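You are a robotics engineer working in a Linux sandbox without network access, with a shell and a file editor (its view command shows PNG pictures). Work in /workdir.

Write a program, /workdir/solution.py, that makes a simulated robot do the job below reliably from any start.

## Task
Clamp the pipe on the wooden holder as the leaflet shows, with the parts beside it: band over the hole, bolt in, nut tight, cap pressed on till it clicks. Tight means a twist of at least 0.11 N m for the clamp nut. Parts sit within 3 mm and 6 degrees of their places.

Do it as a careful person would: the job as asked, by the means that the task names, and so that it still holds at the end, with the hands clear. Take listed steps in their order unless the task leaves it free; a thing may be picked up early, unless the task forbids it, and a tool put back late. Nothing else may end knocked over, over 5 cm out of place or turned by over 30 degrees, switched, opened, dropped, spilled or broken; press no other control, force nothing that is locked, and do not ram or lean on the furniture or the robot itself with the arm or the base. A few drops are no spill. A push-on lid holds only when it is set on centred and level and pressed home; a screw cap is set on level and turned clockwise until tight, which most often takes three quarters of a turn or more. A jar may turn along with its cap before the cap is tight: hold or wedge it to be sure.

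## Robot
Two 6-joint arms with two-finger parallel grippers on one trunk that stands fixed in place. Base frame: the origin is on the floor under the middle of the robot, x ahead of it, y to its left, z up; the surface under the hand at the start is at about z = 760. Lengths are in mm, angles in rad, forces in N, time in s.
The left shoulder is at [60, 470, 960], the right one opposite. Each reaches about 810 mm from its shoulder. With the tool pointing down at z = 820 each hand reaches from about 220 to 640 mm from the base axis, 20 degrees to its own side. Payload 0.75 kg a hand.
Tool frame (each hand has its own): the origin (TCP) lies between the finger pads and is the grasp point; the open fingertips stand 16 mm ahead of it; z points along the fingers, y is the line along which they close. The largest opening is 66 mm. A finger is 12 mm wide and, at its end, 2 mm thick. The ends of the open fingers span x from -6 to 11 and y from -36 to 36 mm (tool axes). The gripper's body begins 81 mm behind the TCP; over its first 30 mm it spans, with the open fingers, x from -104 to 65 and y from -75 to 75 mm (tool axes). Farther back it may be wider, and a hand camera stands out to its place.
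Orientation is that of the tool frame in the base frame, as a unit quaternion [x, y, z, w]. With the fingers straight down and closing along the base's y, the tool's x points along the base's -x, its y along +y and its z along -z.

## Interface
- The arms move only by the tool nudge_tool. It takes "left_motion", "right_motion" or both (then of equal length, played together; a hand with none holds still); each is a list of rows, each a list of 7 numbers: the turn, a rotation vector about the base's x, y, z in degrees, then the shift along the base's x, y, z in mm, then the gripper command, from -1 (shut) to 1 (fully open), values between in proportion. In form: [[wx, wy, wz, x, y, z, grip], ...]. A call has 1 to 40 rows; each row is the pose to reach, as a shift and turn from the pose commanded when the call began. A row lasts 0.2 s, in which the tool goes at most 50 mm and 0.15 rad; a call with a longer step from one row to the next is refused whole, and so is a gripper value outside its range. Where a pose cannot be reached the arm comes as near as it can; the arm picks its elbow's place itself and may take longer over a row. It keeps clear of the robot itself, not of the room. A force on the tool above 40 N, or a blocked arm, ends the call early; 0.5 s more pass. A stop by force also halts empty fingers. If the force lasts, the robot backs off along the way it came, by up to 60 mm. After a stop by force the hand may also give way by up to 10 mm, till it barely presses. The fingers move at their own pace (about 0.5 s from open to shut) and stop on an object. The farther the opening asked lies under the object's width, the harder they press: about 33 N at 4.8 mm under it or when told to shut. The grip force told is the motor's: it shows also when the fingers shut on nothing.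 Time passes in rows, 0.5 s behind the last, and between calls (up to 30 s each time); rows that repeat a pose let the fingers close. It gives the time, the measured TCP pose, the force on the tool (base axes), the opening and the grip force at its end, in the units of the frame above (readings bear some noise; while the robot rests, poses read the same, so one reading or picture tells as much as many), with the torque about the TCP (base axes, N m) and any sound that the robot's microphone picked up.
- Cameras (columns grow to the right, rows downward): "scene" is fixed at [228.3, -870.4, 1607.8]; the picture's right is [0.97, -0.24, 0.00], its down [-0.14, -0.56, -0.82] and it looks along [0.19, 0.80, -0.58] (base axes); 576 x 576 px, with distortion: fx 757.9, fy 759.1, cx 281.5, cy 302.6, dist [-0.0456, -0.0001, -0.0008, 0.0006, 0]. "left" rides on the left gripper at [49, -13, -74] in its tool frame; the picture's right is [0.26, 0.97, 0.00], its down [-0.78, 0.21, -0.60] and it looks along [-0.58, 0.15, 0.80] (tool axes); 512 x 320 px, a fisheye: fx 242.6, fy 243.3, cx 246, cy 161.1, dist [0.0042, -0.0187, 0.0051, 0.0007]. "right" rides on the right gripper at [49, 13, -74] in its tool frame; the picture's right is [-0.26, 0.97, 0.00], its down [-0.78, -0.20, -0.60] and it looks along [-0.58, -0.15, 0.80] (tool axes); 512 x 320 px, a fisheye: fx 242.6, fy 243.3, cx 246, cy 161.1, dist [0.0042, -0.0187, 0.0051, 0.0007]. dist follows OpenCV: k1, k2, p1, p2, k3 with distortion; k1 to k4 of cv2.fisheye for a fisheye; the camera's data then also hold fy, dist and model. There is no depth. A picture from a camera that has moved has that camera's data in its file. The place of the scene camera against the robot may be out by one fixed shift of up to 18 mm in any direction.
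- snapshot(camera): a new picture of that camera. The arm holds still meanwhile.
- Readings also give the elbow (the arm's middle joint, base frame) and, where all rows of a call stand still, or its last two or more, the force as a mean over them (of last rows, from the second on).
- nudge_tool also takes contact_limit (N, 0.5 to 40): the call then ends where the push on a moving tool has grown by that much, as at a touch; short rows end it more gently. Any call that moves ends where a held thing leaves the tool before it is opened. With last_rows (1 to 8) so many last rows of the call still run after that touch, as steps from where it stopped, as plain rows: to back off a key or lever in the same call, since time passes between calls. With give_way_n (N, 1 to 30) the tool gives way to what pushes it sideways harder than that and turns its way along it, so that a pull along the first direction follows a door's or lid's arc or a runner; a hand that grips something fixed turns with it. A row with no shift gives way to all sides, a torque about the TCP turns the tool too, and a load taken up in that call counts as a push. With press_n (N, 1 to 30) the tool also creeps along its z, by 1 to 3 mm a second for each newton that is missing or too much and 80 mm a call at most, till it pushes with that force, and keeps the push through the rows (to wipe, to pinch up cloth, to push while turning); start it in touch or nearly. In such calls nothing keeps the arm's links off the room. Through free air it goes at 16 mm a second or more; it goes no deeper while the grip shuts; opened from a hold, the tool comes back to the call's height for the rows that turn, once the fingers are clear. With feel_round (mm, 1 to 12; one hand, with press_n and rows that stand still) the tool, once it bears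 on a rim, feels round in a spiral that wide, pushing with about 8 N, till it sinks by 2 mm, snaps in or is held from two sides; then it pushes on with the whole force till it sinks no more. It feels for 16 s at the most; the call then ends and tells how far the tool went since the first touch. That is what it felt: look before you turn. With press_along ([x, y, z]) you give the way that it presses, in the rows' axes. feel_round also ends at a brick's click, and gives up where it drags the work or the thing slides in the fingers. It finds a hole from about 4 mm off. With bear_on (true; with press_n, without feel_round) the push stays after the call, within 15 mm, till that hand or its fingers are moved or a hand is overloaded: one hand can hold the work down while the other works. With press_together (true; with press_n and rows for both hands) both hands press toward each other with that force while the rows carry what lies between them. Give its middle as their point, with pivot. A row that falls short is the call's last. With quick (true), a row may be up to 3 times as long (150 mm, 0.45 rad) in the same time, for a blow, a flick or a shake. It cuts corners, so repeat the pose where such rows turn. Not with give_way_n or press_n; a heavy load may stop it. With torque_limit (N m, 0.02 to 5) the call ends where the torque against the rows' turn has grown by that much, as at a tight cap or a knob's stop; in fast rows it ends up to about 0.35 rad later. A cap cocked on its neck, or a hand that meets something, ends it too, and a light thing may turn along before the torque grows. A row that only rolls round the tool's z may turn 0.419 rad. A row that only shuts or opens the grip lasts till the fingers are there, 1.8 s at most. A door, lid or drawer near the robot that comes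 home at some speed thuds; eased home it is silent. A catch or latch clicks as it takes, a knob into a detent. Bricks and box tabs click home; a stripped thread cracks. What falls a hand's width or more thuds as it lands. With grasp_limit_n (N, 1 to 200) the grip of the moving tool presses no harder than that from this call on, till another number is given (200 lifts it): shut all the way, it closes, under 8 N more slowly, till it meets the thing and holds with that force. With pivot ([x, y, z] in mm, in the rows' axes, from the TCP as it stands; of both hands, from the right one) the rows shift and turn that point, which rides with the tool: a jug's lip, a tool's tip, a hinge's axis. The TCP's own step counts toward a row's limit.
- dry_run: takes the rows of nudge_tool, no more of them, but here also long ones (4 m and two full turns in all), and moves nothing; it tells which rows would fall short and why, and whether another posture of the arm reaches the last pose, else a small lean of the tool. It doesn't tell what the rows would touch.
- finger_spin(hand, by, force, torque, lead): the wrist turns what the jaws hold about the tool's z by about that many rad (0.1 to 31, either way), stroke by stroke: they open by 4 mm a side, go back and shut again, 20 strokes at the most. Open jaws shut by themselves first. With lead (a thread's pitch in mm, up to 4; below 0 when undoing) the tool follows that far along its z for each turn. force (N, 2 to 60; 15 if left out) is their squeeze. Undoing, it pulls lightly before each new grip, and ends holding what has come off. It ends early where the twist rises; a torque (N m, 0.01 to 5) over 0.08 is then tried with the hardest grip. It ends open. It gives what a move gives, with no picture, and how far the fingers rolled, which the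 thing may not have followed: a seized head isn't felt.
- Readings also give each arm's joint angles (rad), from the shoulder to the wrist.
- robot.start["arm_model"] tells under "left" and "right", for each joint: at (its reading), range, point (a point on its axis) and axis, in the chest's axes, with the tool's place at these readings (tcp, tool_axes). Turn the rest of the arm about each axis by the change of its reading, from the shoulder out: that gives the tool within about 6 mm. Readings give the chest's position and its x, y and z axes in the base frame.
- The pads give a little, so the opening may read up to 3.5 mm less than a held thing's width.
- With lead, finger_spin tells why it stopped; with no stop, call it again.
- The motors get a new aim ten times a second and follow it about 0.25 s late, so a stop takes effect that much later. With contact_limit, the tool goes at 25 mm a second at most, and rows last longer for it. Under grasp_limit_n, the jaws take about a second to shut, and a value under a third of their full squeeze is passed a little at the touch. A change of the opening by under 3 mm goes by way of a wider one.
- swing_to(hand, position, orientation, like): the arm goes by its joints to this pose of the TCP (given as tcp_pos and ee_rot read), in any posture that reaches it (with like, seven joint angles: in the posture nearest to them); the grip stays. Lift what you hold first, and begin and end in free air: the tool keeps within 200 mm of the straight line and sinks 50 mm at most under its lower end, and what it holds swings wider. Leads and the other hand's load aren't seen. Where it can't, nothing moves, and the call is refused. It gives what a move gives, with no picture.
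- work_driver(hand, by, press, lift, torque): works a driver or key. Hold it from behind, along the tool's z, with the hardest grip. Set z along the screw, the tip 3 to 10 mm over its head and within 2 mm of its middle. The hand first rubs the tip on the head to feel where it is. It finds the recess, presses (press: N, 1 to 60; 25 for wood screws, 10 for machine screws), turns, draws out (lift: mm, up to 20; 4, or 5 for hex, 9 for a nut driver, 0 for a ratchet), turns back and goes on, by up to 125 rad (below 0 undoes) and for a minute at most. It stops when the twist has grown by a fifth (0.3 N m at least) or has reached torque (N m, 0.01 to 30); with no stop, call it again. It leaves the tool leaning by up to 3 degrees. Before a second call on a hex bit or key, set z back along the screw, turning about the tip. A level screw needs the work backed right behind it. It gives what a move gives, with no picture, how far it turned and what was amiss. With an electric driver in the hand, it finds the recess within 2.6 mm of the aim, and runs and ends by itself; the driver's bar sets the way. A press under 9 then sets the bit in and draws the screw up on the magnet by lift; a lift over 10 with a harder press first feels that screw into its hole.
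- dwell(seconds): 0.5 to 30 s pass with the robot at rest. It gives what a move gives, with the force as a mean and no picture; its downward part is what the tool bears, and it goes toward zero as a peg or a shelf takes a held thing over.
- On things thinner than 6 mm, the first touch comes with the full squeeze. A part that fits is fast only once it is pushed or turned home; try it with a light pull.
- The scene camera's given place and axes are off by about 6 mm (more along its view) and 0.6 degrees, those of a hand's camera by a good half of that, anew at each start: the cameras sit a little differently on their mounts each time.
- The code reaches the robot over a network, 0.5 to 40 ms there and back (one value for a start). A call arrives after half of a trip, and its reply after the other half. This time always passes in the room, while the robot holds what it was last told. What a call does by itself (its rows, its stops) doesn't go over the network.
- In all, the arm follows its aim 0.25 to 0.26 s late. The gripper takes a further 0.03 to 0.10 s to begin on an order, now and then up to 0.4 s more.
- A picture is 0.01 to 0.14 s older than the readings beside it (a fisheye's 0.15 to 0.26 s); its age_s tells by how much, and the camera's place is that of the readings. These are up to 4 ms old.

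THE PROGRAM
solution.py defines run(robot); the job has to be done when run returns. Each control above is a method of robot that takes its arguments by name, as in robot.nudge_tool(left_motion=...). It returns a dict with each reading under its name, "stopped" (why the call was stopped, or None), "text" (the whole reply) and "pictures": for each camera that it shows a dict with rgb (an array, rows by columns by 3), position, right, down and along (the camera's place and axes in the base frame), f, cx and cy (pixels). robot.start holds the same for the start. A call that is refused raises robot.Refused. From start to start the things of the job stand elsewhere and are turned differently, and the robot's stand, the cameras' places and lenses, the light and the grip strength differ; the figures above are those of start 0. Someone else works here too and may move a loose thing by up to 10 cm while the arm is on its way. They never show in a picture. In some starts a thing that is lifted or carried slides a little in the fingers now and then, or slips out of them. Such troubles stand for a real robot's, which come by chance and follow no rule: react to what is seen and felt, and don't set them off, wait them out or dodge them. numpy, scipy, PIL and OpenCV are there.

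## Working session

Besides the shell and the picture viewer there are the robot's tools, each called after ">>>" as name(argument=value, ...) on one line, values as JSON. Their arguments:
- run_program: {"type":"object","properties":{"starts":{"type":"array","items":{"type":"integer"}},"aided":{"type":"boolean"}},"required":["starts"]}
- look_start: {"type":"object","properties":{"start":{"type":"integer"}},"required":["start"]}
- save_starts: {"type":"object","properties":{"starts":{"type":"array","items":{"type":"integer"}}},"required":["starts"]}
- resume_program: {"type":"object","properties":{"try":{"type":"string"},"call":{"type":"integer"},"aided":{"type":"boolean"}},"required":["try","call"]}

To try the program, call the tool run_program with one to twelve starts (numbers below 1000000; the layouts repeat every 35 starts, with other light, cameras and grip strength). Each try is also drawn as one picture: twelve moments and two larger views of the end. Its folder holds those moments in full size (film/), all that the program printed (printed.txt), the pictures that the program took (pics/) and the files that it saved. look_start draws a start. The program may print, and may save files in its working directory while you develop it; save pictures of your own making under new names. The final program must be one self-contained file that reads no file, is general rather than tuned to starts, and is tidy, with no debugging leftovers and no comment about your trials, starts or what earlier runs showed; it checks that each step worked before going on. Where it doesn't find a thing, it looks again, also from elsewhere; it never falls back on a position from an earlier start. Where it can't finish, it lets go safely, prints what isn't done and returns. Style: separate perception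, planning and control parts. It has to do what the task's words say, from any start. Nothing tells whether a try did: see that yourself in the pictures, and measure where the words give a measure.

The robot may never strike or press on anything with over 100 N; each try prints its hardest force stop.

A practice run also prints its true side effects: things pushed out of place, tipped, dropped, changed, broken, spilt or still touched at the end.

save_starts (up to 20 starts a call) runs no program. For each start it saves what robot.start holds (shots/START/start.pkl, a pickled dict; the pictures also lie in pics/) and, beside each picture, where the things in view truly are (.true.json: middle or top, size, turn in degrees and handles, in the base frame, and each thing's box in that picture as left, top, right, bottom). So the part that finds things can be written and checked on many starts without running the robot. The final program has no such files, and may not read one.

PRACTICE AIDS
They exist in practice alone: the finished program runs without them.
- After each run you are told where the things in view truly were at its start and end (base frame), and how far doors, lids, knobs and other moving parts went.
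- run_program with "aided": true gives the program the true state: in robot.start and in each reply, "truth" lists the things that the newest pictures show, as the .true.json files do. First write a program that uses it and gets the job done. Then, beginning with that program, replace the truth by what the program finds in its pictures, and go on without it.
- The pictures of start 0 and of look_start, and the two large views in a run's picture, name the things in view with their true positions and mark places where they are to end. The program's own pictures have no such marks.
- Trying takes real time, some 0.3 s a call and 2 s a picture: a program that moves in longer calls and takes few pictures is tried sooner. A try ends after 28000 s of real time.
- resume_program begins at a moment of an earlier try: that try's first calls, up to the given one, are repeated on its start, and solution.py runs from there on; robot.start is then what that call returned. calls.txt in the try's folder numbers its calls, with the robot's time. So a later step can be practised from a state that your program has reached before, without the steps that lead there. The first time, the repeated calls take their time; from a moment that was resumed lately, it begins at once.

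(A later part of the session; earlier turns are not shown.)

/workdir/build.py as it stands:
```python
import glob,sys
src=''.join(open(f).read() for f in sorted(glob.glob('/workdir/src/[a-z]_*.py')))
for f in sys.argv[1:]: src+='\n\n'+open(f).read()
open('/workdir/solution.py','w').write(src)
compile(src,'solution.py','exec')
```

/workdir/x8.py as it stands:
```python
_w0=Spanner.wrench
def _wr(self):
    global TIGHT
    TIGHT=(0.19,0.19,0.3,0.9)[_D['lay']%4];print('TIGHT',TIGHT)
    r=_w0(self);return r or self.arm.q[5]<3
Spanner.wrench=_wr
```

```bash
cd /workdir && ls && wc -l src/*.py hooks.py x8.py build.py
```

```text
__pycache__
build.py
dev.py
holder_true.json
hooks.py
leaflet_true.json
lib0.py
mont.py
pics
py
runs
shots
show.py
solution.py
src
start0
tl.sh
tmp
vis0.py
x1.py
x2.py
x3.py
x4.py
x5.py
x6.py
x7.py
x8.py
   102 src/a_geometry.py
   390 src/b_fit.py
   148 src/c_models.py
    61 src/d_kinematics.py
   112 src/e_belief.py
   161 src/f_eyes.py
   133 src/g_search.py
   155 src/h_plan.py
   197 src/i_grasp.py
   196 src/k_control.py
   126 src/m_handling.py
   126 src/m_scout.py
    85 src/m_spanner.py
   381 src/n_job.py
    97 hooks.py
     6 x8.py
     5 build.py
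  2481 total
```

```bash
cd /workdir && cat src/a_geometry.py src/b_fit.py
```

```text
"""Clamp the pipe on the wooden holder: band over the hole, bolt in, nut tight, cap on.

The program has five parts: geometry, perception, planning, control and the job itself.
Lengths are in mm and angles in rad unless a name says degrees; poses are 4 x 4 matrices.
"""
import itertools

import cv2
import numpy as np
from scipy.spatial import ConvexHull
from scipy.spatial.transform import Rotation

# ======================================================================================
# Geometry
# ======================================================================================

X, Y, Z = np.eye(3)
DEG = np.pi / 180


def unit(v):
    v = np.asarray(v, float)
    return v / (np.linalg.norm(v, axis=-1, keepdims=True) + 1e-12)


def turn(rotvec):
    return cv2.Rodrigues(np.asarray(rotvec, float))[0]


def rotvec_of(rot):
    return Rotation.from_matrix(rot).as_rotvec()


def pose(pos=(0, 0, 0), rot=None):
    t = np.eye(4)
    t[:3, 3] = pos
    if rot is not None:
        t[:3, :3] = rot
    return t


def spin(axis, angle):
    return pose(rot=turn(np.asarray(axis, float) * angle))


def inverse(t):
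    return pose(-t[:3, :3].T @ t[:3, 3], t[:3, :3].T)


def apply(t, points):
    return np.asarray(points, float) @ t[:3, :3].T + t[:3, 3]


def twist_pose(d):
    """The pose of a small motion given as (shift, rotation vector)."""
    return pose(d[:3], turn(d[3:]))


def twist_of(t):
    return np.r_[t[:3, 3], rotvec_of(t[:3, :3])]


def skew(v):
    return np.array([[0, -v[2], v[1]], [v[2], 0, -v[0]], [-v[1], v[0], 0]])


def adjoint(t):
    """Carries a small motion from the frame t into the frame that t is given in."""
    rot = t[:3, :3]
    return np.block([[rot, skew(t[:3, 3]) @ rot], [np.zeros((3, 3)), rot]])


def spread(shift, degrees):
    """Covariance of a pose from its standard deviations in mm and degrees."""
    return np.diag(np.r_[np.ones(3) * shift, np.ones(3) * DEG * degrees] ** 2)


def carried(t, cov):
    a = adjoint(t)
    return a @ cov @ a.T


def wrap(angle, period=2 * np.pi):
    return (angle + period / 2) % period - period / 2


def yaw_of(t):
    return np.arctan2(t[1, 0] - t[0, 1], t[0, 0] + t[1, 1])


def frame_along(axis):
    """A rotation whose z is the given axis."""
    z = unit(axis)
    x = unit(np.cross(Y if abs(z[1]) < 0.9 else -Z, z))
    return np.array([x, np.cross(z, x), z]).T


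def slerp(a, b, s):
    """The pose at the share s of the straight way from a to b."""
    rot = turn(s * rotvec_of(b[:3, :3] @ a[:3, :3].T)) @ a[:3, :3]
    return pose(a[:3, 3] + s * (b[:3, 3] - a[:3, 3]), rot)


# ======================================================================================
# Perception: solids, pictures, and the fit of a solid's edges to a picture
# ======================================================================================

PLAIN, PALE, DARK = 0, 1, 2   # an edge's inner side: anything, greyer than wood, darker


def along_line(a, b, step):
    n = max(1, int(round(np.linalg.norm(b - a) / step)))
    return a + np.outer((np.arange(n) + 0.5) / n, b - a), np.tile(unit(b - a), (n, 1))


class Hull:
    """A convex solid round some points, which only hides other things."""

    weight = 0

    def __init__(self, points):
        planes = np.unique(ConvexHull(points).equations.round(4), axis=0)
        self.normals, self.offsets = planes[:, :3], -planes[:, 3]

    def hides(self, points, eye, margin):
        start = points @ self.normals.T - self.offsets - margin
        rate = (eye - points) @ self.normals.T
        at = -start / np.where(np.abs(rate) < 1e-9, 1e-9, rate)
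        enter = np.where(rate < 0, at, 0).max(1)
        leave = np.where(rate >= 0, at, 1).min(1)
        return np.maximum(enter, 0) < np.minimum(leave, 1)


class Prism(Hull):
    """A convex outline in x, y drawn out from z0 to z1, and set at a pose."""

    def __init__(self, outline, z0, z1, at=None, kind=PLAIN, step=4.0, weight=1.0, skip=()):
        self.at = np.eye(4) if at is None else at
        self.kind, self.weight = kind, weight
        outline = np.asarray(outline, float)
        n = len(outline)
        low, high = (apply(self.at, np.c_[outline, np.full(n, z)]) for z in (z0, z1))
        up = self.at[:3, 2]
        sides = unit(np.cross(np.roll(low, -1, 0) - low, up))
        self.normals = np.vstack([sides, -up, up])
        self.offsets = np.einsum('ij,ij->i', self.normals, np.vstack([low, low[0], high[0]]))
        self.lines = []
        for i in range(n):
            j = (i + 1) % n
            for a, b, faces in ((low[i], low[j], (i, n)), (high[i], high[j], (i, n + 1)),
                                (low[j], high[j], (i, j))):
                if not set(faces) & set(skip):
                    self.lines.append((along_line(a, b, step), faces))

    def edges(self, eye):
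        facing = self.normals @ eye > self.offsets
        for (points, tangents), (f, g) in self.lines:
            if facing[f] or facing[g]:
                outward = np.tile(unit(self.normals[f] + self.normals[g]), (len(points), 1))
                outline = facing[f] != facing[g]
                yield points, tangents, outward, self.kind if outline else PLAIN, \
                    self.weight * (1.0 if outline else 0.6)


def box(x, y, z, **style):
    return Prism([(x[0], y[0]), (x[1], y[0]), (x[1], y[1]), (x[0], y[1])], *z, **style)


class Cylinder:
    """A round solid along the z of a pose; rims tells which of its two ends show as edges."""

    def __init__(self, radius, z0, z1, at=None, kind=PLAIN, step=4.0, weight=1.0,
                 rims=(True, True), sides=True):
        self.at = np.eye(4) if at is None else at
        self.radius, self.ends, self.rims, self.sides = radius, (z0, z1), rims, sides
        self.kind, self.step, self.weight = kind, step, weight

    def edges(self, eye):
        rot, r = self.at[:3, :3], self.radius
        e = apply(inverse(self.at), eye)
        towards, far = np.arctan2(e[1], e[0]), np.hypot(e[0], e[1])
        half = np.arccos(min(1.0, r / far))
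        if self.sides and far > r:
            for a in (towards - half, towards + half):
                out = np.array([np.cos(a), np.sin(a), 0])
                points, tangents = along_line(r * out + self.ends[0] * Z,
                                              r * out + self.ends[1] * Z, self.step)
                yield apply(self.at, points), tangents @ rot.T, \
                    np.tile(rot @ out, (len(points), 1)), self.kind, self.weight
        a = np.linspace(0, 2 * np.pi, max(12, int(2 * np.pi * r / self.step)), endpoint=False)
        out = np.c_[np.cos(a), np.sin(a), 0 * a]
        near = np.abs(wrap(a - towards)) < half
        for z, sign, shown in zip(self.ends, (-1, 1), self.rims):
            facing = sign * (e[2] - z) > 0
            groups = ((~near, True), (near, False)) if facing else ((near, True),)
            for chosen, outline in groups if shown else ():
                o = out[chosen]
                yield apply(self.at, r * o + z * Z), np.cross(Z, o) @ rot.T, \
                    unit(o + sign * Z) @ rot.T, self.kind if outline else PLAIN, \
                    self.weight * (1.0 if outline else 0.6)

    def hides(self, points, eye, margin):
        back = inverse(self.at)
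        p = apply(back, points)
        d = apply(back, eye) - p
        a = (d[:, :2] ** 2).sum(1) + 1e-9
        b = (p[:, :2] * d[:, :2]).sum(1)
        root = b * b - a * ((p[:, :2] ** 2).sum(1) - (self.radius + margin) ** 2)
        s = np.sqrt(np.maximum(root, 0))
        dz = np.where(np.abs(d[:, 2]) < 1e-9, 1e-9, d[:, 2])
        t0, t1 = (self.ends[0] - margin - p[:, 2]) / dz, (self.ends[1] + margin - p[:, 2]) / dz
        enter = np.maximum.reduce([(-b - s) / a, np.minimum(t0, t1), 0 * a])
        leave = np.minimum.reduce([(-b + s) / a, np.maximum(t0, t1), 1 + 0 * a])
        return (root > 0) & (enter < leave)


class Stroke:
    """Edges that hide nothing: lines through corners, with the inner side on their left."""

    def __init__(self, corners, normal, kind=PLAIN, step=2.0, weight=1.0):
        corners, self.normal = np.asarray(corners, float), np.asarray(normal, float)
        parts = [along_line(a, b, step) for a, b in zip(corners, corners[1:])]
        self.points, self.tangents = (np.vstack(p) for p in zip(*parts))
        self.kind, self.weight = kind, weight

    def edges(self, eye):
        yield self.points, self.tangents, np.cross(self.tangents, self.normal), \
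            self.kind, self.weight

    def hides(self, points, eye, margin):
        return np.zeros(len(points), bool)


class Edges:
    """The edge points of some solids that an eye sees; others are (pose, solids) in the way."""

    def __init__(self, solids, eye, others=()):
        found = [e for s in solids if s.weight for e in s.edges(eye) if len(e[0])]
        self.points, self.tangents, self.outward = (
            np.vstack([e[i] for e in found]) for i in range(3))
        self.kinds, self.weights = (
            np.concatenate([np.full(len(e[0]), e[i]) for e in found]) for i in (3, 4))
        hidden = np.zeros(len(self.points), bool)
        for solid in solids:
            hidden |= solid.hides(self.points, eye, -0.25)
        for at, things in others:
            back = inverse(at)
            points, other_eye = apply(back, self.points), apply(back, eye)
            for solid in things:
                hidden |= solid.hides(points, other_eye, -0.8)
        self.keep(~hidden)

    def keep(self, chosen):
        for name in ('points', 'tangents', 'outward', 'kinds', 'weights'):
            setattr(self, name, getattr(self, name)[chosen])


class Picture:
    """A camera's picture with its lens, its colour features and the pixels that can be used."""

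    DIRECTIONS = 16

    def __init__(self, data):
        self.rgb = np.asarray(data['rgb'])
        self.focal = np.array([data['f'], data.get('fy', data['f'])])
        self.centre = np.array([data['cx'], data['cy']])
        self.dist = np.asarray(data.get('dist', np.zeros(5)), float)
        self.fisheye = data.get('model') == 'fisheye'
        axes = np.array([data['right'], data['down'], data['along']], float).T
        self.told = pose(data['position'], Rotation.from_matrix(axes).as_matrix())
        smooth = cv2.GaussianBlur(self.rgb.astype(np.float32), (0, 0), 0.6)
        r, g, b = cv2.split(smooth)
        self.light = np.sqrt((r + g + b) / 765 + 0.01)
        self.grey = (b - (r + g) / 2) / (b + (r + g) / 2 + 30)
        self.features = cv2.merge([self.light, 1.3 * self.grey, (r - g) / (r + g + 30)])
        rows, cols = np.indices(r.shape)
        self.usable = np.ones(r.shape, np.uint8)
        if self.fisheye:
            self.usable[np.hypot(cols - self.centre[0], rows - self.centre[1]) > 256] = 0
        self.usable[[0, 1, -2, -1]] = 0
        self.usable[:, [0, 1, -2, -1]] = 0
        self._maps = {}

    def project(self, p):
        k = self.dist
        if self.fisheye:
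            r = np.hypot(p[..., 0], p[..., 1]) + 1e-9
            t = np.arctan2(r, p[..., 2])
            s = t * t
            scale = t * (1 + s * (k[0] + s * (k[1] + s * (k[2] + s * k[3])))) / r
        else:
            depth = np.maximum(p[..., 2], 1e-3)
            s = np.minimum((p[..., 0] ** 2 + p[..., 1] ** 2) / depth ** 2, 1.0)
            scale = (1 + s * (k[0] + s * k[1])) / depth
        return self.centre + self.focal * p[..., :2] * scale[..., None]

    def rays(self, pixels):
        m = (np.asarray(pixels, float) - self.centre) / self.focal
        d = np.linalg.norm(m, axis=-1, keepdims=True) + 1e-12
        t, k = d, self.dist
        for _ in range(6):
            s = t * t
            t = d / (1 + s * (k[0] + s * (k[1] + self.fisheye * s * (k[2] + s * k[3]))))
        angle = t if self.fisheye else np.arctan(t)
        return np.concatenate([np.sin(angle) * m / d, np.cos(angle)], -1)

    def index(self, pixels):
        h, w = self.usable.shape
        return np.clip(pixels[..., 1] + 0.5, 0, h - 1).astype(np.int32), \
            np.clip(pixels[..., 0] + 0.5, 0, w - 1).astype(np.int32)

    def shows(self, pixels):
        return self.usable[self.index(pixels)] > 0

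    def sample(self, image, pixels):
        grid = np.atleast_3d(pixels.astype(np.float32).T).T if pixels.ndim < 3 else \
            pixels.astype(np.float32)
        found = cv2.remap(image, grid.reshape(-1, pixels.shape[-2], 2), None, cv2.INTER_LINEAR,
                          borderMode=cv2.BORDER_REPLICATE)
        return found.reshape(pixels.shape[:-1] + image.shape[2:])

    def edge_maps(self, kind, reach):
        """How much each pixel looks like an edge of this kind, for each outward direction."""
        if (kind, reach) in self._maps:
            return self._maps[kind, reach]
        maps = np.empty((self.DIRECTIONS,) + self.usable.shape, np.uint8)
        if reach:
            square = np.ones((2 * reach + 1,) * 2, np.uint8)
            for i, m in enumerate(self.edge_maps(kind, 0)):
                maps[i] = cv2.blur(cv2.dilate(m, square), (reach // 2 * 2 + 3,) * 2)
        else:
            gx, gy = ([cv2.Sobel(f, -1, *d, scale=0.25) for f in cv2.split(self.features)]
                      for d in ((1, 0), (0, 1)))
            xx, xy, yy = (sum(p * q for p, q in zip(u, v)) for u, v in ((gx, gx), (gx, gy), (gy, gy)))
            half = self.DIRECTIONS // 2
            ways = [(float(np.cos(a)), float(np.sin(a))) for a in np.arange(half) * np.pi / half]
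            sizes = [cv2.sqrt(np.abs(c * c * xx + 2 * c * s * xy + s * s * yy)) for c, s in ways]
            for i, (c, s) in enumerate(ways):
                light, grey = c * gx[0] + s * gy[0], c * gx[1] + s * gy[1]
                across = 0.9 * sizes[(i + half // 2) % half]
                for j, sign in ((i, 1), (i + half, -1)):
                    g = np.maximum(contrast(sizes[i], sign * light, sign * grey, kind) - across, 0)
                    maps[j] = cv2.divide(g, g + 0.06, scale=255, dtype=cv2.CV_8U) * self.usable
        self._maps[kind, reach] = maps
        return maps


def contrast(size, lighter, greyer, kind):
    """How well a change of the features from inside to outside suits an edge's kind."""
    if kind == PALE:
        return np.maximum(0.6 * size - 0.9 * greyer, 0)
    if kind == DARK:
        return size * (lighter > 0)
    return size


class Fit:
    """Where a thing stands in a camera's frame, and how well the picture bears that out."""

    def __init__(self, at, info, pull, support, count):
        self.at, self.info, self.pull = at, info, pull
        self.support, self.count = support, count
        self.merit = (support - 0.2) * count ** 0.5


def linearise(picture, edges, at):
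    """Pixels, outward pixel normals, and how the pixels move with the thing's own motion."""
    rot = at[:3, :3]
    p = apply(at, edges.points)
    pixels = picture.project(p)
    by_shift = np.stack([(picture.project(p + 0.05 * axis) - pixels) / 0.05 for axis in rot.T], -1)
    by_turn = np.cross(edges.points[:, None], by_shift)
    tangent = np.einsum('nij,nj->ni', by_shift, edges.tangents)
    normals = unit(tangent[:, ::-1] * (1, -1))
    outward = np.einsum('nij,nj,ni->n', by_shift, edges.outward, normals)
    return pixels, normals * np.where(outward < 0, -1, 1)[:, None], \
        np.concatenate([by_shift, by_turn], -1)


def edge_scores(picture, edges, pixels, normals, reach):
    """The mean edge response for each of many placings of the same edge points."""
    bins = np.round(np.arctan2(normals[..., 1], normals[..., 0]) / (2 * np.pi)
                    * picture.DIRECTIONS).astype(int) % picture.DIRECTIONS
    rows, cols = picture.index(pixels)
    flat = rows * picture.usable.shape[1] + cols
    response = np.zeros(flat.shape, np.float32)
    for kind in np.unique(edges.kinds):
        i = edges.kinds == kind
        response[:, i] = picture.edge_maps(kind, reach).take(
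            flat[:, i] + bins[i] * picture.usable.size)
    response[picture.usable.take(flat) == 0] = 50 + 6 * reach
    return response @ edges.weights / edges.weights.sum() / 255


def search(picture, solids, at, cov, others=(), tries=2500, keep=3):
    """The few (score, pose) within the given uncertainty that best suit the picture's edges."""
    edges = Edges(solids, inverse(at)[:3, 3], others)
    if len(edges.points) < 4:
        return [(0.0, at)]
    rng = np.random.default_rng(0)
    edges.keep(rng.permutation(len(edges.points))[:160])
    pixels, normals, motion = linearise(picture, edges, at)
    root = np.linalg.cholesky(cov + 1e-12 * np.eye(6))
    motion = (motion @ root).reshape(-1, 6)
    size = np.sqrt((motion ** 2).sum() / len(pixels))
    guesses = 1.2 * rng.standard_normal((tries, 6))
    guesses[0] = 0
    _, gains, axes = np.linalg.svd(motion / np.sqrt(len(pixels)), full_matrices=False)
    for reach in [r for r in (6, 3) if r < size / 2] + [1, 1]:
        moved = np.float32(pixels + (guesses @ motion.T).reshape(len(guesses), -1, 2))
        scores = edge_scores(picture, edges, moved, normals, reach) - 0.004 * (guesses ** 2).sum(1)
        order = np.argsort(-scores)[:40]
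        best = guesses[order]
        width = np.minimum(0.5, 0.6 * reach / gains)
        guesses = np.vstack([best, np.repeat(best, 30, 0)
                             + (rng.standard_normal((1200, 6)) * width) @ axes])
    chosen = []
    for score, guess in zip(scores[order], best):
        if all(np.linalg.norm(gains * (axes @ (guess - c))) > 2.5 for _, c in chosen):
            chosen.append((score, guess))
    return [(score, at @ twist_pose(root @ c)) for score, c in chosen[:keep]]


def edge_candidates(picture, edges, pixels, normals, reach):
    """Offsets along each normal at which the picture has an edge, and their strengths."""
    steps = np.arange(-reach - 1, reach + 1.01, 0.5)
    line = pixels[:, None] + steps[:, None] * normals[:, None]
    side = (normals[:, ::-1] * (1, -1))[:, None]
    profile = sum(picture.sample(picture.features, line + s * side) for s in (-1, 0, 1)) / 3
    change = profile[:, 3:] - profile[:, :-3]
    strength = np.zeros(change.shape[:2])
    for kind in np.unique(edges.kinds):
        c = change[edges.kinds == kind]
        strength[edges.kinds == kind] = contrast(np.linalg.norm(c, axis=-1), c[..., 0], c[..., 1], kind)
    before, here, after = strength[:, :-2], strength[:, 1:-1], strength[:, 2:]
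    peak = (here >= before) & (here > after) & (here > 0.012)
    offsets = steps[2:-3] + 0.25 + 0.25 * (after - before) / np.maximum(
        2 * here - before - after, 1e-6) * peak
    return offsets, peak * here / (here + 0.05)


def refine(picture, solids, at, prior, cov, others=()):
    """Robust least squares of the edge offsets, starting from at and held by the prior."""
    weight_of_prior = np.linalg.inv(cov + 1e-12 * np.eye(6))
    fit = Fit(prior, np.zeros((6, 6)), np.zeros(6), 0.0, 0)
    for widths in ((2.5, 2.0, 1.5), (1.2, 1.0, 0.8), (0.7, 0.7, 0.7)):
        edges = Edges(solids, inverse(at)[:3, 3], others)
        edges.keep(picture.shows(picture.project(apply(at, edges.points))))
        if len(edges.points) < 6:
            return fit
        pixels, normals, motion = linearise(picture, edges, at)
        rate = np.einsum('ni,nij->nj', normals, motion)
        offsets, strength = edge_candidates(picture, edges, pixels, normals, 5)
        away = twist_of(inverse(prior) @ at)
        step, each = np.zeros(6), np.arange(len(pixels))
        for width in widths:
            miss = offsets - (rate @ step)[:, None]
            belief = strength / (1 + (miss / (1.6 * width)) ** 2) ** 2
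            best = belief.argmax(1)
            weights = belief[each, best] * edges.weights / 0.8
            info = rate.T @ (rate * weights[:, None])
            pull = rate.T @ (weights * offsets[each, best])
            step = np.linalg.solve(info + weight_of_prior, pull - weight_of_prior @ away)
        at = at @ twist_pose(step)
        support = belief[each, best] @ edges.weights / edges.weights.sum()
        fit = Fit(at, info, pull - info @ step, support, len(pixels))
    return fit


def locate(picture, solids, prior, cov, others=(), **how):
    """The best fit of the solids near a prior pose; cov is in the thing's own frame."""
    weight_of_prior = np.linalg.inv(cov + 1e-12 * np.eye(6))

    def merit(fit):
        away = twist_of(inverse(prior) @ fit.at)
        return fit.merit - 0.03 * away @ weight_of_prior @ away

    return max((refine(picture, solids, at, prior, cov, others)
                for _, at in search(picture, solids, prior, cov, others, **how)), key=merit)



def best_fits(picture, solids, guesses, cov, others=(), keep=2):
    """Fits from the most promising of many guessed poses, best first; others as the camera has them."""
    def around(at):
        return [(inverse(at) @ place, things) for place, things in others]

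    found = sorted((search(picture, solids, at, cov, around(at), 1500, 1)[0] for at in guesses),
                   key=lambda f: -f[0])
    fits = [locate(picture, solids, at, cov / 16 + spread(0.5, 0.5), around(at), tries=500, keep=1)
            for _, at in found[:keep]]
    return sorted(fits, key=lambda fit: -fit.merit)
```

```bash
cd /workdir && cat src/c_models.py src/d_kinematics.py src/e_belief.py
```

```text
# ======================================================================================
# Perception: the shapes of the fingers and of the things of the job
# ======================================================================================

TIP_Z, TIP_X = 16.3, 3.5   # the fingertips' end and their middle, in the tool frame


def finger_edges(gap):
    """The outline of both fingers as the hand's camera sees it, in the tool frame."""
    strokes = []
    for s in (-1, 1):
        def at(x, out, z):
            return x, s * (gap / 2 + out), z
        strokes += [Stroke([at(7.2, 0, TIP_Z), at(-0.2, 0, TIP_Z)], s * -Z, DARK, 1.0),
                    Stroke([at(-1.16, 0, TIP_Z), at(-24.5, 6.3, -50)], s * -X, DARK, 2.5),
                    Stroke([at(8.16, 2.75, TIP_Z), at(15.65, 17.84, -20)], s * X, DARK, 2.0)]
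    return strokes


def finger_pieces(gap):
    """The corners of the convex pieces of both fingers, in the tool frame."""
    blade = [(8.2, 0, TIP_Z), (8.2, 2.8, TIP_Z), (-1.2, 0, TIP_Z), (-1.2, 2.8, TIP_Z),
             (-28, 7.2, -60), (20, 6, -40), (19.8, 26.2, -40), (-10, 30, -60)]
    knuckle = [(12 + 13 * np.cos(a), out, -52 + 13 * np.sin(a))
               for a in np.arange(8) * np.pi / 4 for out in (6, 36)]
    root = [(x, out, z) for x, z in ((-27, -58), (18, -58), (18, -80), (-27, -80))
            for out in (7, 45)]
    return [np.add(corners, (0, gap / 2, 0)) * (1, side, 1)
            for side in (-1, 1) for corners in (blade, knuckle, root)]


def hand_solids(gap):
    """A hand as it stands in the other camera's way."""
    body = [((-32, 66), (-34, 34), (-115, -66)), ((-32, 32), (-75, 75), (-115, -78)),
            ((-104, 38), (-38, 38), (-235, -81))]
    return [Hull(corners) for corners in finger_pieces(gap)] + [box(*b, weight=0) for b in body]


def mask_fingers(picture, mount, gap):
    """Marks the pixels that the fingers cover as unusable."""
    covered = np.zeros_like(picture.usable)
    for corners in finger_pieces(gap):
        points = np.vstack([(s * corners[:, None] + (1 - s) * corners).reshape(-1, 3)
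                            for s in (0.25, 0.5)])
        pixels = picture.project(apply(inverse(mount), points))
        cv2.fillConvexPoly(covered, cv2.convexHull(np.round(pixels).astype(np.int32)), 1)
    disc = cv2.getStructuringElement(cv2.MORPH_ELLIPSE, (7, 7))
    picture.usable[cv2.dilate(covered, disc) > 0] = 0


# The holder's frame lies on the table under the hole: y runs along the pipe toward its fixed
# end, x away from the robot. The band's frame is the same, but lies on the pipe's axis.
TABLE_Z = 760.0
PIPE_Z, PIPE_END, PIPE_R, BLOCK_Z = 50.0, -79.2, 13.35, 37.0
ALONG_Y = spin(X, -np.pi / 2)
ON_PIPE = pose((0, 0, PIPE_Z))


def circle(x, y, z, radius, n=8):
    a = np.linspace(0, 2 * np.pi, n + 1)
    return np.c_[x + radius * np.cos(a), y + radius * np.sin(a), z + 0 * a]


def mark_on_pipe(radius, n):
    points = circle(0, 0, 0, radius, n)
    points[:, 2] = PIPE_Z + np.sqrt(13.75 ** 2 - points[:, 0] ** 2)
    return points


HOLDER = [
    Cylinder(13.6, PIPE_END, 70, ON_PIPE @ ALONG_Y, PALE, rims=(True, False)),
    Cylinder(13.6, 88, 120, ON_PIPE @ ALONG_Y, PALE, rims=(False, False)),
    Cylinder(13.6, 70, 150, ON_PIPE @ ALONG_Y, weight=0),
    box((-59.9, -20.8), (-28.1, 28.1), (17.5, BLOCK_Z), kind=PALE, step=3),
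    box((-62.1, 35.4), (-110.3, 150), (0, 17.5), step=7, weight=0.7),
    box((-28, 28), (70.2, 86.8), (17.5, 36.4), weight=0.7),
    box((-28, 28), (120.2, 136.8), (17.5, 36.4), weight=0.7),
    Stroke(mark_on_pipe(6.65, 16), Z, PLAIN, 3),
    Stroke(mark_on_pipe(1.75, 8), Z, DARK, 2),
    *(Stroke(circle(x, y, 18.2, 3.4), Z, PALE, 3) for x in (-53.2, 26.9) for y in (-101.4, 142)),
]


LUG_TIP, LUG_HALF, LUG_TOP, SLOT_END = -47.3, 14.6, 7.0, -27.8
BAND_Z, DROOP = 49.3, -5.4   # how the loose band hangs: its height, and its lugs' fall in degrees


def forked_lug(z0, z1, weight):
    style = dict(kind=PALE, step=2.5, weight=weight)
    prong = [(LUG_TIP, -LUG_HALF), (SLOT_END, -LUG_HALF), (SLOT_END, -5.2), (-43.2, -5.2),
             (LUG_TIP, -7.0)]
    return [Prism(prong, z0, z1, skip=(1,), **style),
            Prism([(x, -y) for x, y in prong[::-1]], z0, z1, skip=(2,), **style),
            box((SLOT_END, -14.5), (-LUG_HALF, LUG_HALF), (z0, z1), skip=(1, 3), **style),
            box((SLOT_END, -27), (-5.2, 5.2), (z0, z1), skip=(0, 1, 2), **style)]


BAND = [Cylinder(15.4, -38, 38, ALONG_Y, PALE, 3), *forked_lug(4.9, LUG_TOP, 1.0),
        *forked_lug(-LUG_TOP, -4.9, 0.7)]


def hexagon(across):
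    a = np.arange(6) * np.pi / 3
    return across / np.sqrt(3) * np.c_[np.cos(a), np.sin(a)]


# The small parts stand on the origins of their frames.
CAP_R, CAP_H, NUT_H, BOLT_H = 16.5, 27.0, 8.3, 30.0
CAP = [Cylinder(CAP_R, 0, CAP_H - 2.3, None, PALE, 3), Stroke(circle(0, 0, 0, 13.5, 24), Z, DARK, 3)]
NUT = [Prism(hexagon(14.3), 0, NUT_H, None, PALE, 2), Stroke(circle(0, 0, NUT_H, 4.8, 16), Z, DARK)]
BOLT = [Cylinder(10, 2.5, 5, None, PALE, 2.5, sides=False),
        box((-4.8, 4.8), (-4.8, 4.8), (5, 10), weight=0),
        Cylinder(4.7, 10, BOLT_H, None, PALE, 2, rims=(False, True))]
SOCKET = [Cylinder(9.5, 0, 63, None, PLAIN, 4, 0.6, rims=(True, False)),
          Stroke(circle(0, 0, 64, 9.3, 20), Z, PALE, 2.5)]

PAGE = pose((-72, 0, 2)) @ spin(Y, 30 * DEG) @ pose(rot=np.array([-Y, Z, -X]).T)
LEAFLET = [Stroke(apply(PAGE, [(x, y, 0) for x, y in corners]), PAGE[:3, 2], kind, 12, weight)
           for corners, kind, weight in (
               ([(-151, 0), (151, 0), (151, 212), (-151, 212), (-151, 0)], PALE, 1.0),
               ([(-140, 88), (140, 88)], PLAIN, 0.5))]
LEAFLET.append(Hull([(x, y, z) for x, z in ((-70, 0), (76, 0), (35, 184)) for y in (-150, 150)]))

SHAPES = {'holder': HOLDER, 'leaflet': LEAFLET, 'band': BAND, 'bolt': BOLT, 'nut': NUT, 'cap': CAP,
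          'socket': SOCKET}
LOOSE = ('band', 'cap', 'socket', 'bolt', 'nut')

# The ways in which each part rests on the table, the usual one first, each with the number of
# directions that it takes to try them all.
RESTS = {
    'band': [(pose((0, 0, 15.3)) @ spin(Y, -11 * DEG), 12)],
    'bolt': [(np.eye(4), 1), (pose((-12, 0, 10.6)) @ spin(Y, 101.4 * DEG), 12)],
    'nut': [(np.eye(4), 1)],
    'cap': [(np.eye(4), 1), (pose((-CAP_H / 2, 0, CAP_R)) @ spin(Y, np.pi / 2), 12),
            (pose(CAP_H * Z) @ spin(Y, np.pi), 1)],
    'socket': [(np.eye(4), 1)],
}


def resting_poses(name, x, y, ways=slice(None)):
    return [pose((x, y, TABLE_Z)) @ spin(Z, 2 * np.pi * k / count) @ rest
            for rest, count in RESTS[name][ways] for k in range(count)]


def sliding(at, shift, degrees):
    """The covariance of a thing that rests on a level surface, in its own axes."""
    return carried(pose(rot=at[:3, :3].T), spread((shift, shift, 0.2), np.array([0.25, 0.25, degrees])))

# ======================================================================================
# Geometry of the arms
# ======================================================================================

SIDES = ('left', 'right')
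SHOULDERS = {'left': np.array([60.0, 470, 960]), 'right': np.array([60.0, -470, 960])}
UPPER_ARM, FOREARM, HAND = np.array([59.55, 0, 300]), 300.0, 199.7
STRAIGHTEST = 0.42   # the elbow is never told to go straighter
JOINT_LOW = np.array([-2.9, -1.7, 0.53, -2.2, 0.15, -2.95])
JOINT_HIGH = np.array([2.9, 1.195, 2.75, 2.2, 2.1, 2.95])
DOWN = np.diag([-1.0, 1.0, -1.0])


def other_side(side):
    return SIDES[1 - SIDES.index(side)]


def joints_of(side, reply):
    """The six joint angles of a reply, signed alike for both arms."""
    q = np.array(reply[side + '_joint angles'], float)[[0, 1, 3, 4, 5, 6]]
    return q * (-1, 1, 1, -1, 1, -1) if side == 'left' else q


def chain(side, q):
    """The tool's pose, the joints' places, and each joint's motion as (shift, turn) columns."""
    at, rot, places, axes = SHOULDERS[side], np.eye(3), [], []
    for angle, axis, link in zip(q, (Z, Y, Y, Z, Y, Z),
                                 (0 * Z, UPPER_ARM, FOREARM * Z, 0 * Z, 0 * Z, HAND * Z)):
        places.append(at)
        axes.append(rot @ axis)
        rot = rot @ turn(axis * angle)
        at = at + rot @ link
    return pose(at, rot), np.array(places), np.hstack([np.cross(places, axes), axes]).T


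def forward(side, q):
    return chain(side, q)[0]


def solve(side, tools):
    """Joint angles for one tool pose or a stack of them; beyond reach, the nearest."""
    tools = np.asarray(tools)
    rot = tools[..., :3, :3]
    x, y, z = np.moveaxis(tools[..., :3, 3] - HAND * rot[..., 2] - SHOULDERS[side], -1, 0)
    waist, out = np.arctan2(y, x), np.hypot(x, y)
    upper, skewed = np.linalg.norm(UPPER_ARM), np.arctan2(UPPER_ARM[0], UPPER_ARM[2])
    bend = np.arccos(np.clip((out ** 2 + z ** 2 - upper ** 2 - FOREARM ** 2)
                             / (2 * upper * FOREARM), -1, np.cos(STRAIGHTEST - skewed)))
    lean = np.arctan2(out, z) - np.arctan2(FOREARM * np.sin(bend), upper + FOREARM * np.cos(bend))
    c, s, cw, sw = np.cos(lean + bend), np.sin(lean + bend), np.cos(waist), np.sin(waist)
    forearm = np.array([[cw * c, sw * c, -s], [-sw, cw, 0 * c], [cw * s, sw * s, c]])
    m = np.moveaxis(forearm, (0, 1), (-2, -1)) @ rot
    return np.stack([waist, lean - skewed, bend + skewed, np.arctan2(m[..., 1, 2], m[..., 0, 2]),
                     np.arccos(np.clip(m[..., 2, 2], -1, 1)),
                     np.arctan2(m[..., 2, 1], -m[..., 2, 0])], -1)


def joint_room(q):
    """How far the nearest joint is from the end of its useful range; below 0 out of reach."""
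    return np.minimum(q - JOINT_LOW, JOINT_HIGH - q).min(-1)

# ======================================================================================
# Perception: one Kalman filter for the arms' hidden errors and the places of the things
# ======================================================================================

JOINT_OFFSETS = np.diag([20, 22, 25, 45, 30, 60.0]) ** 2 * 1e-6
WOBBLE = spread(0.9, 0.3)   # what joint offsets leave unexplained; it changes with the posture
MOUNT_ERROR = spread(2.8, 0.35)
FIT_ERROR = spread(0.15, 0.15)


class Belief:
    """A tree of frames: each tool hangs on its arm, and cameras and things on any frame."""

    def __init__(self):
        self.slots, self.parents, self.values, self.joints = {}, {}, {}, {}
        self.cov, self.known = np.zeros((0, 0)), set()

    def add_arm(self, side, q, mount):
        self.joints[side] = q
        self.put(side + ' arm', None, np.zeros(6), JOINT_OFFSETS)
        self.put(side, side + ' arm', np.eye(4), WOBBLE)
        self.put(side + ' camera', side, mount, MOUNT_ERROR)

    def put(self, name, parent, value, cov):
        """Sets a frame anew, forgetting all that was known of it."""
        if name not in self.slots:
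            self.slots[name] = slice(len(self.cov), len(self.cov) + 6)
            self.cov = np.pad(self.cov, (0, 6))
        slot = self.slots[name]
        self.known.add(name)
        self.parents[name], self.values[name] = parent, value
        self.cov[slot], self.cov[:, slot] = 0, 0
        self.cov[slot, slot] = cov

    def loosen(self, name, cov):
        self.cov[self.slots[name], self.slots[name]] += cov

    def drop(self, name):
        """Nothing is known of this thing's place any more."""
        self.known.discard(name)

    def reframe(self, name, change):
        """Moves a thing's own frame within the thing."""
        rate, slot = np.eye(len(self.cov)), self.slots[name]
        rate[slot, slot] = adjoint(inverse(change))
        self.cov = rate @ self.cov @ rate.T
        self.values[name] = self.values[name] @ change

    def moved(self, side, q):
        way = np.linalg.norm(q - self.joints[side])
        self.joints[side] = q
        kept, slot = np.exp(-way / 1.2 - min(way, 0.02)), self.slots[side]
        self.values[side] = twist_pose(kept * twist_of(self.values[side]))
        self.cov[slot] *= kept
        self.cov[:, slot] *= kept
        self.loosen(side, (1 - kept ** 2) * WOBBLE)

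    def _trace(self, name):
        """A frame's pose in the base frame, and how it moves with the filter's state."""
        if name is None:
            return np.eye(4), np.zeros((6, len(self.cov)))
        at, rate = self._trace(self.parents[name])
        if name.endswith(' arm'):
            side = name.split()[0]
            at, _, rate[:, self.slots[name]] = chain(side, self.joints[side] + self.values[name])
        else:
            at = at @ self.values[name]
            rate[:, self.slots[name]] = adjoint(at)
        return at, rate

    def _relation(self, frame, name):
        (a, rate_a), (b, rate_b) = self._trace(frame), self._trace(name)
        return inverse(a) @ b, adjoint(inverse(b)) @ (rate_b - rate_a)

    def at(self, name, frame=None):
        return self._relation(frame, name)[0]

    def doubt(self, name, frame=None):
        """The covariance of a thing's pose against a frame, in the thing's own axes."""
        rate = self._relation(frame, name)[1]
        return rate @ self.cov @ rate.T

    def hang(self, name, parent):
        """From now on the thing moves with this parent."""
        at, rate = self._relation(parent, name)
        change = np.eye(len(self.cov))
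        change[self.slots[name]] = rate
        self.cov = change @ self.cov @ change.T
        self.parents[name], self.values[name] = parent, at

    def learn(self, frame, name, at, info, pull=np.zeros(6)):
        """Takes in that the thing was found at this pose in the frame, with this information."""
        before, step = dict(self.values), np.zeros(len(self.cov))
        for _ in range(3):
            expected, rate = self._relation(frame, name)
            shared = self.cov @ rate.T
            gain = shared @ np.linalg.inv(np.eye(6) + info @ (rate @ shared + FIT_ERROR))
            step = gain @ (pull + info @ (twist_of(inverse(expected) @ at) + rate @ step))
            for key, slot in self.slots.items():
                self.values[key] = before[key] + step[slot] if key.endswith(' arm') \
                    else before[key] @ twist_pose(step[slot])
        self.cov -= gain @ info @ shared.T
        self.cov = (self.cov + self.cov.T) / 2

    def joints_for(self, side, tools):
        """The joint readings at which the tool truly stands at these poses."""
        return solve(side, np.asarray(tools) @ inverse(self.values[side])) \
            - self.values[side + ' arm']

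    def tool_at(self, side, q):
        return forward(side, q + self.values[side + ' arm']) @ self.values[side]
```

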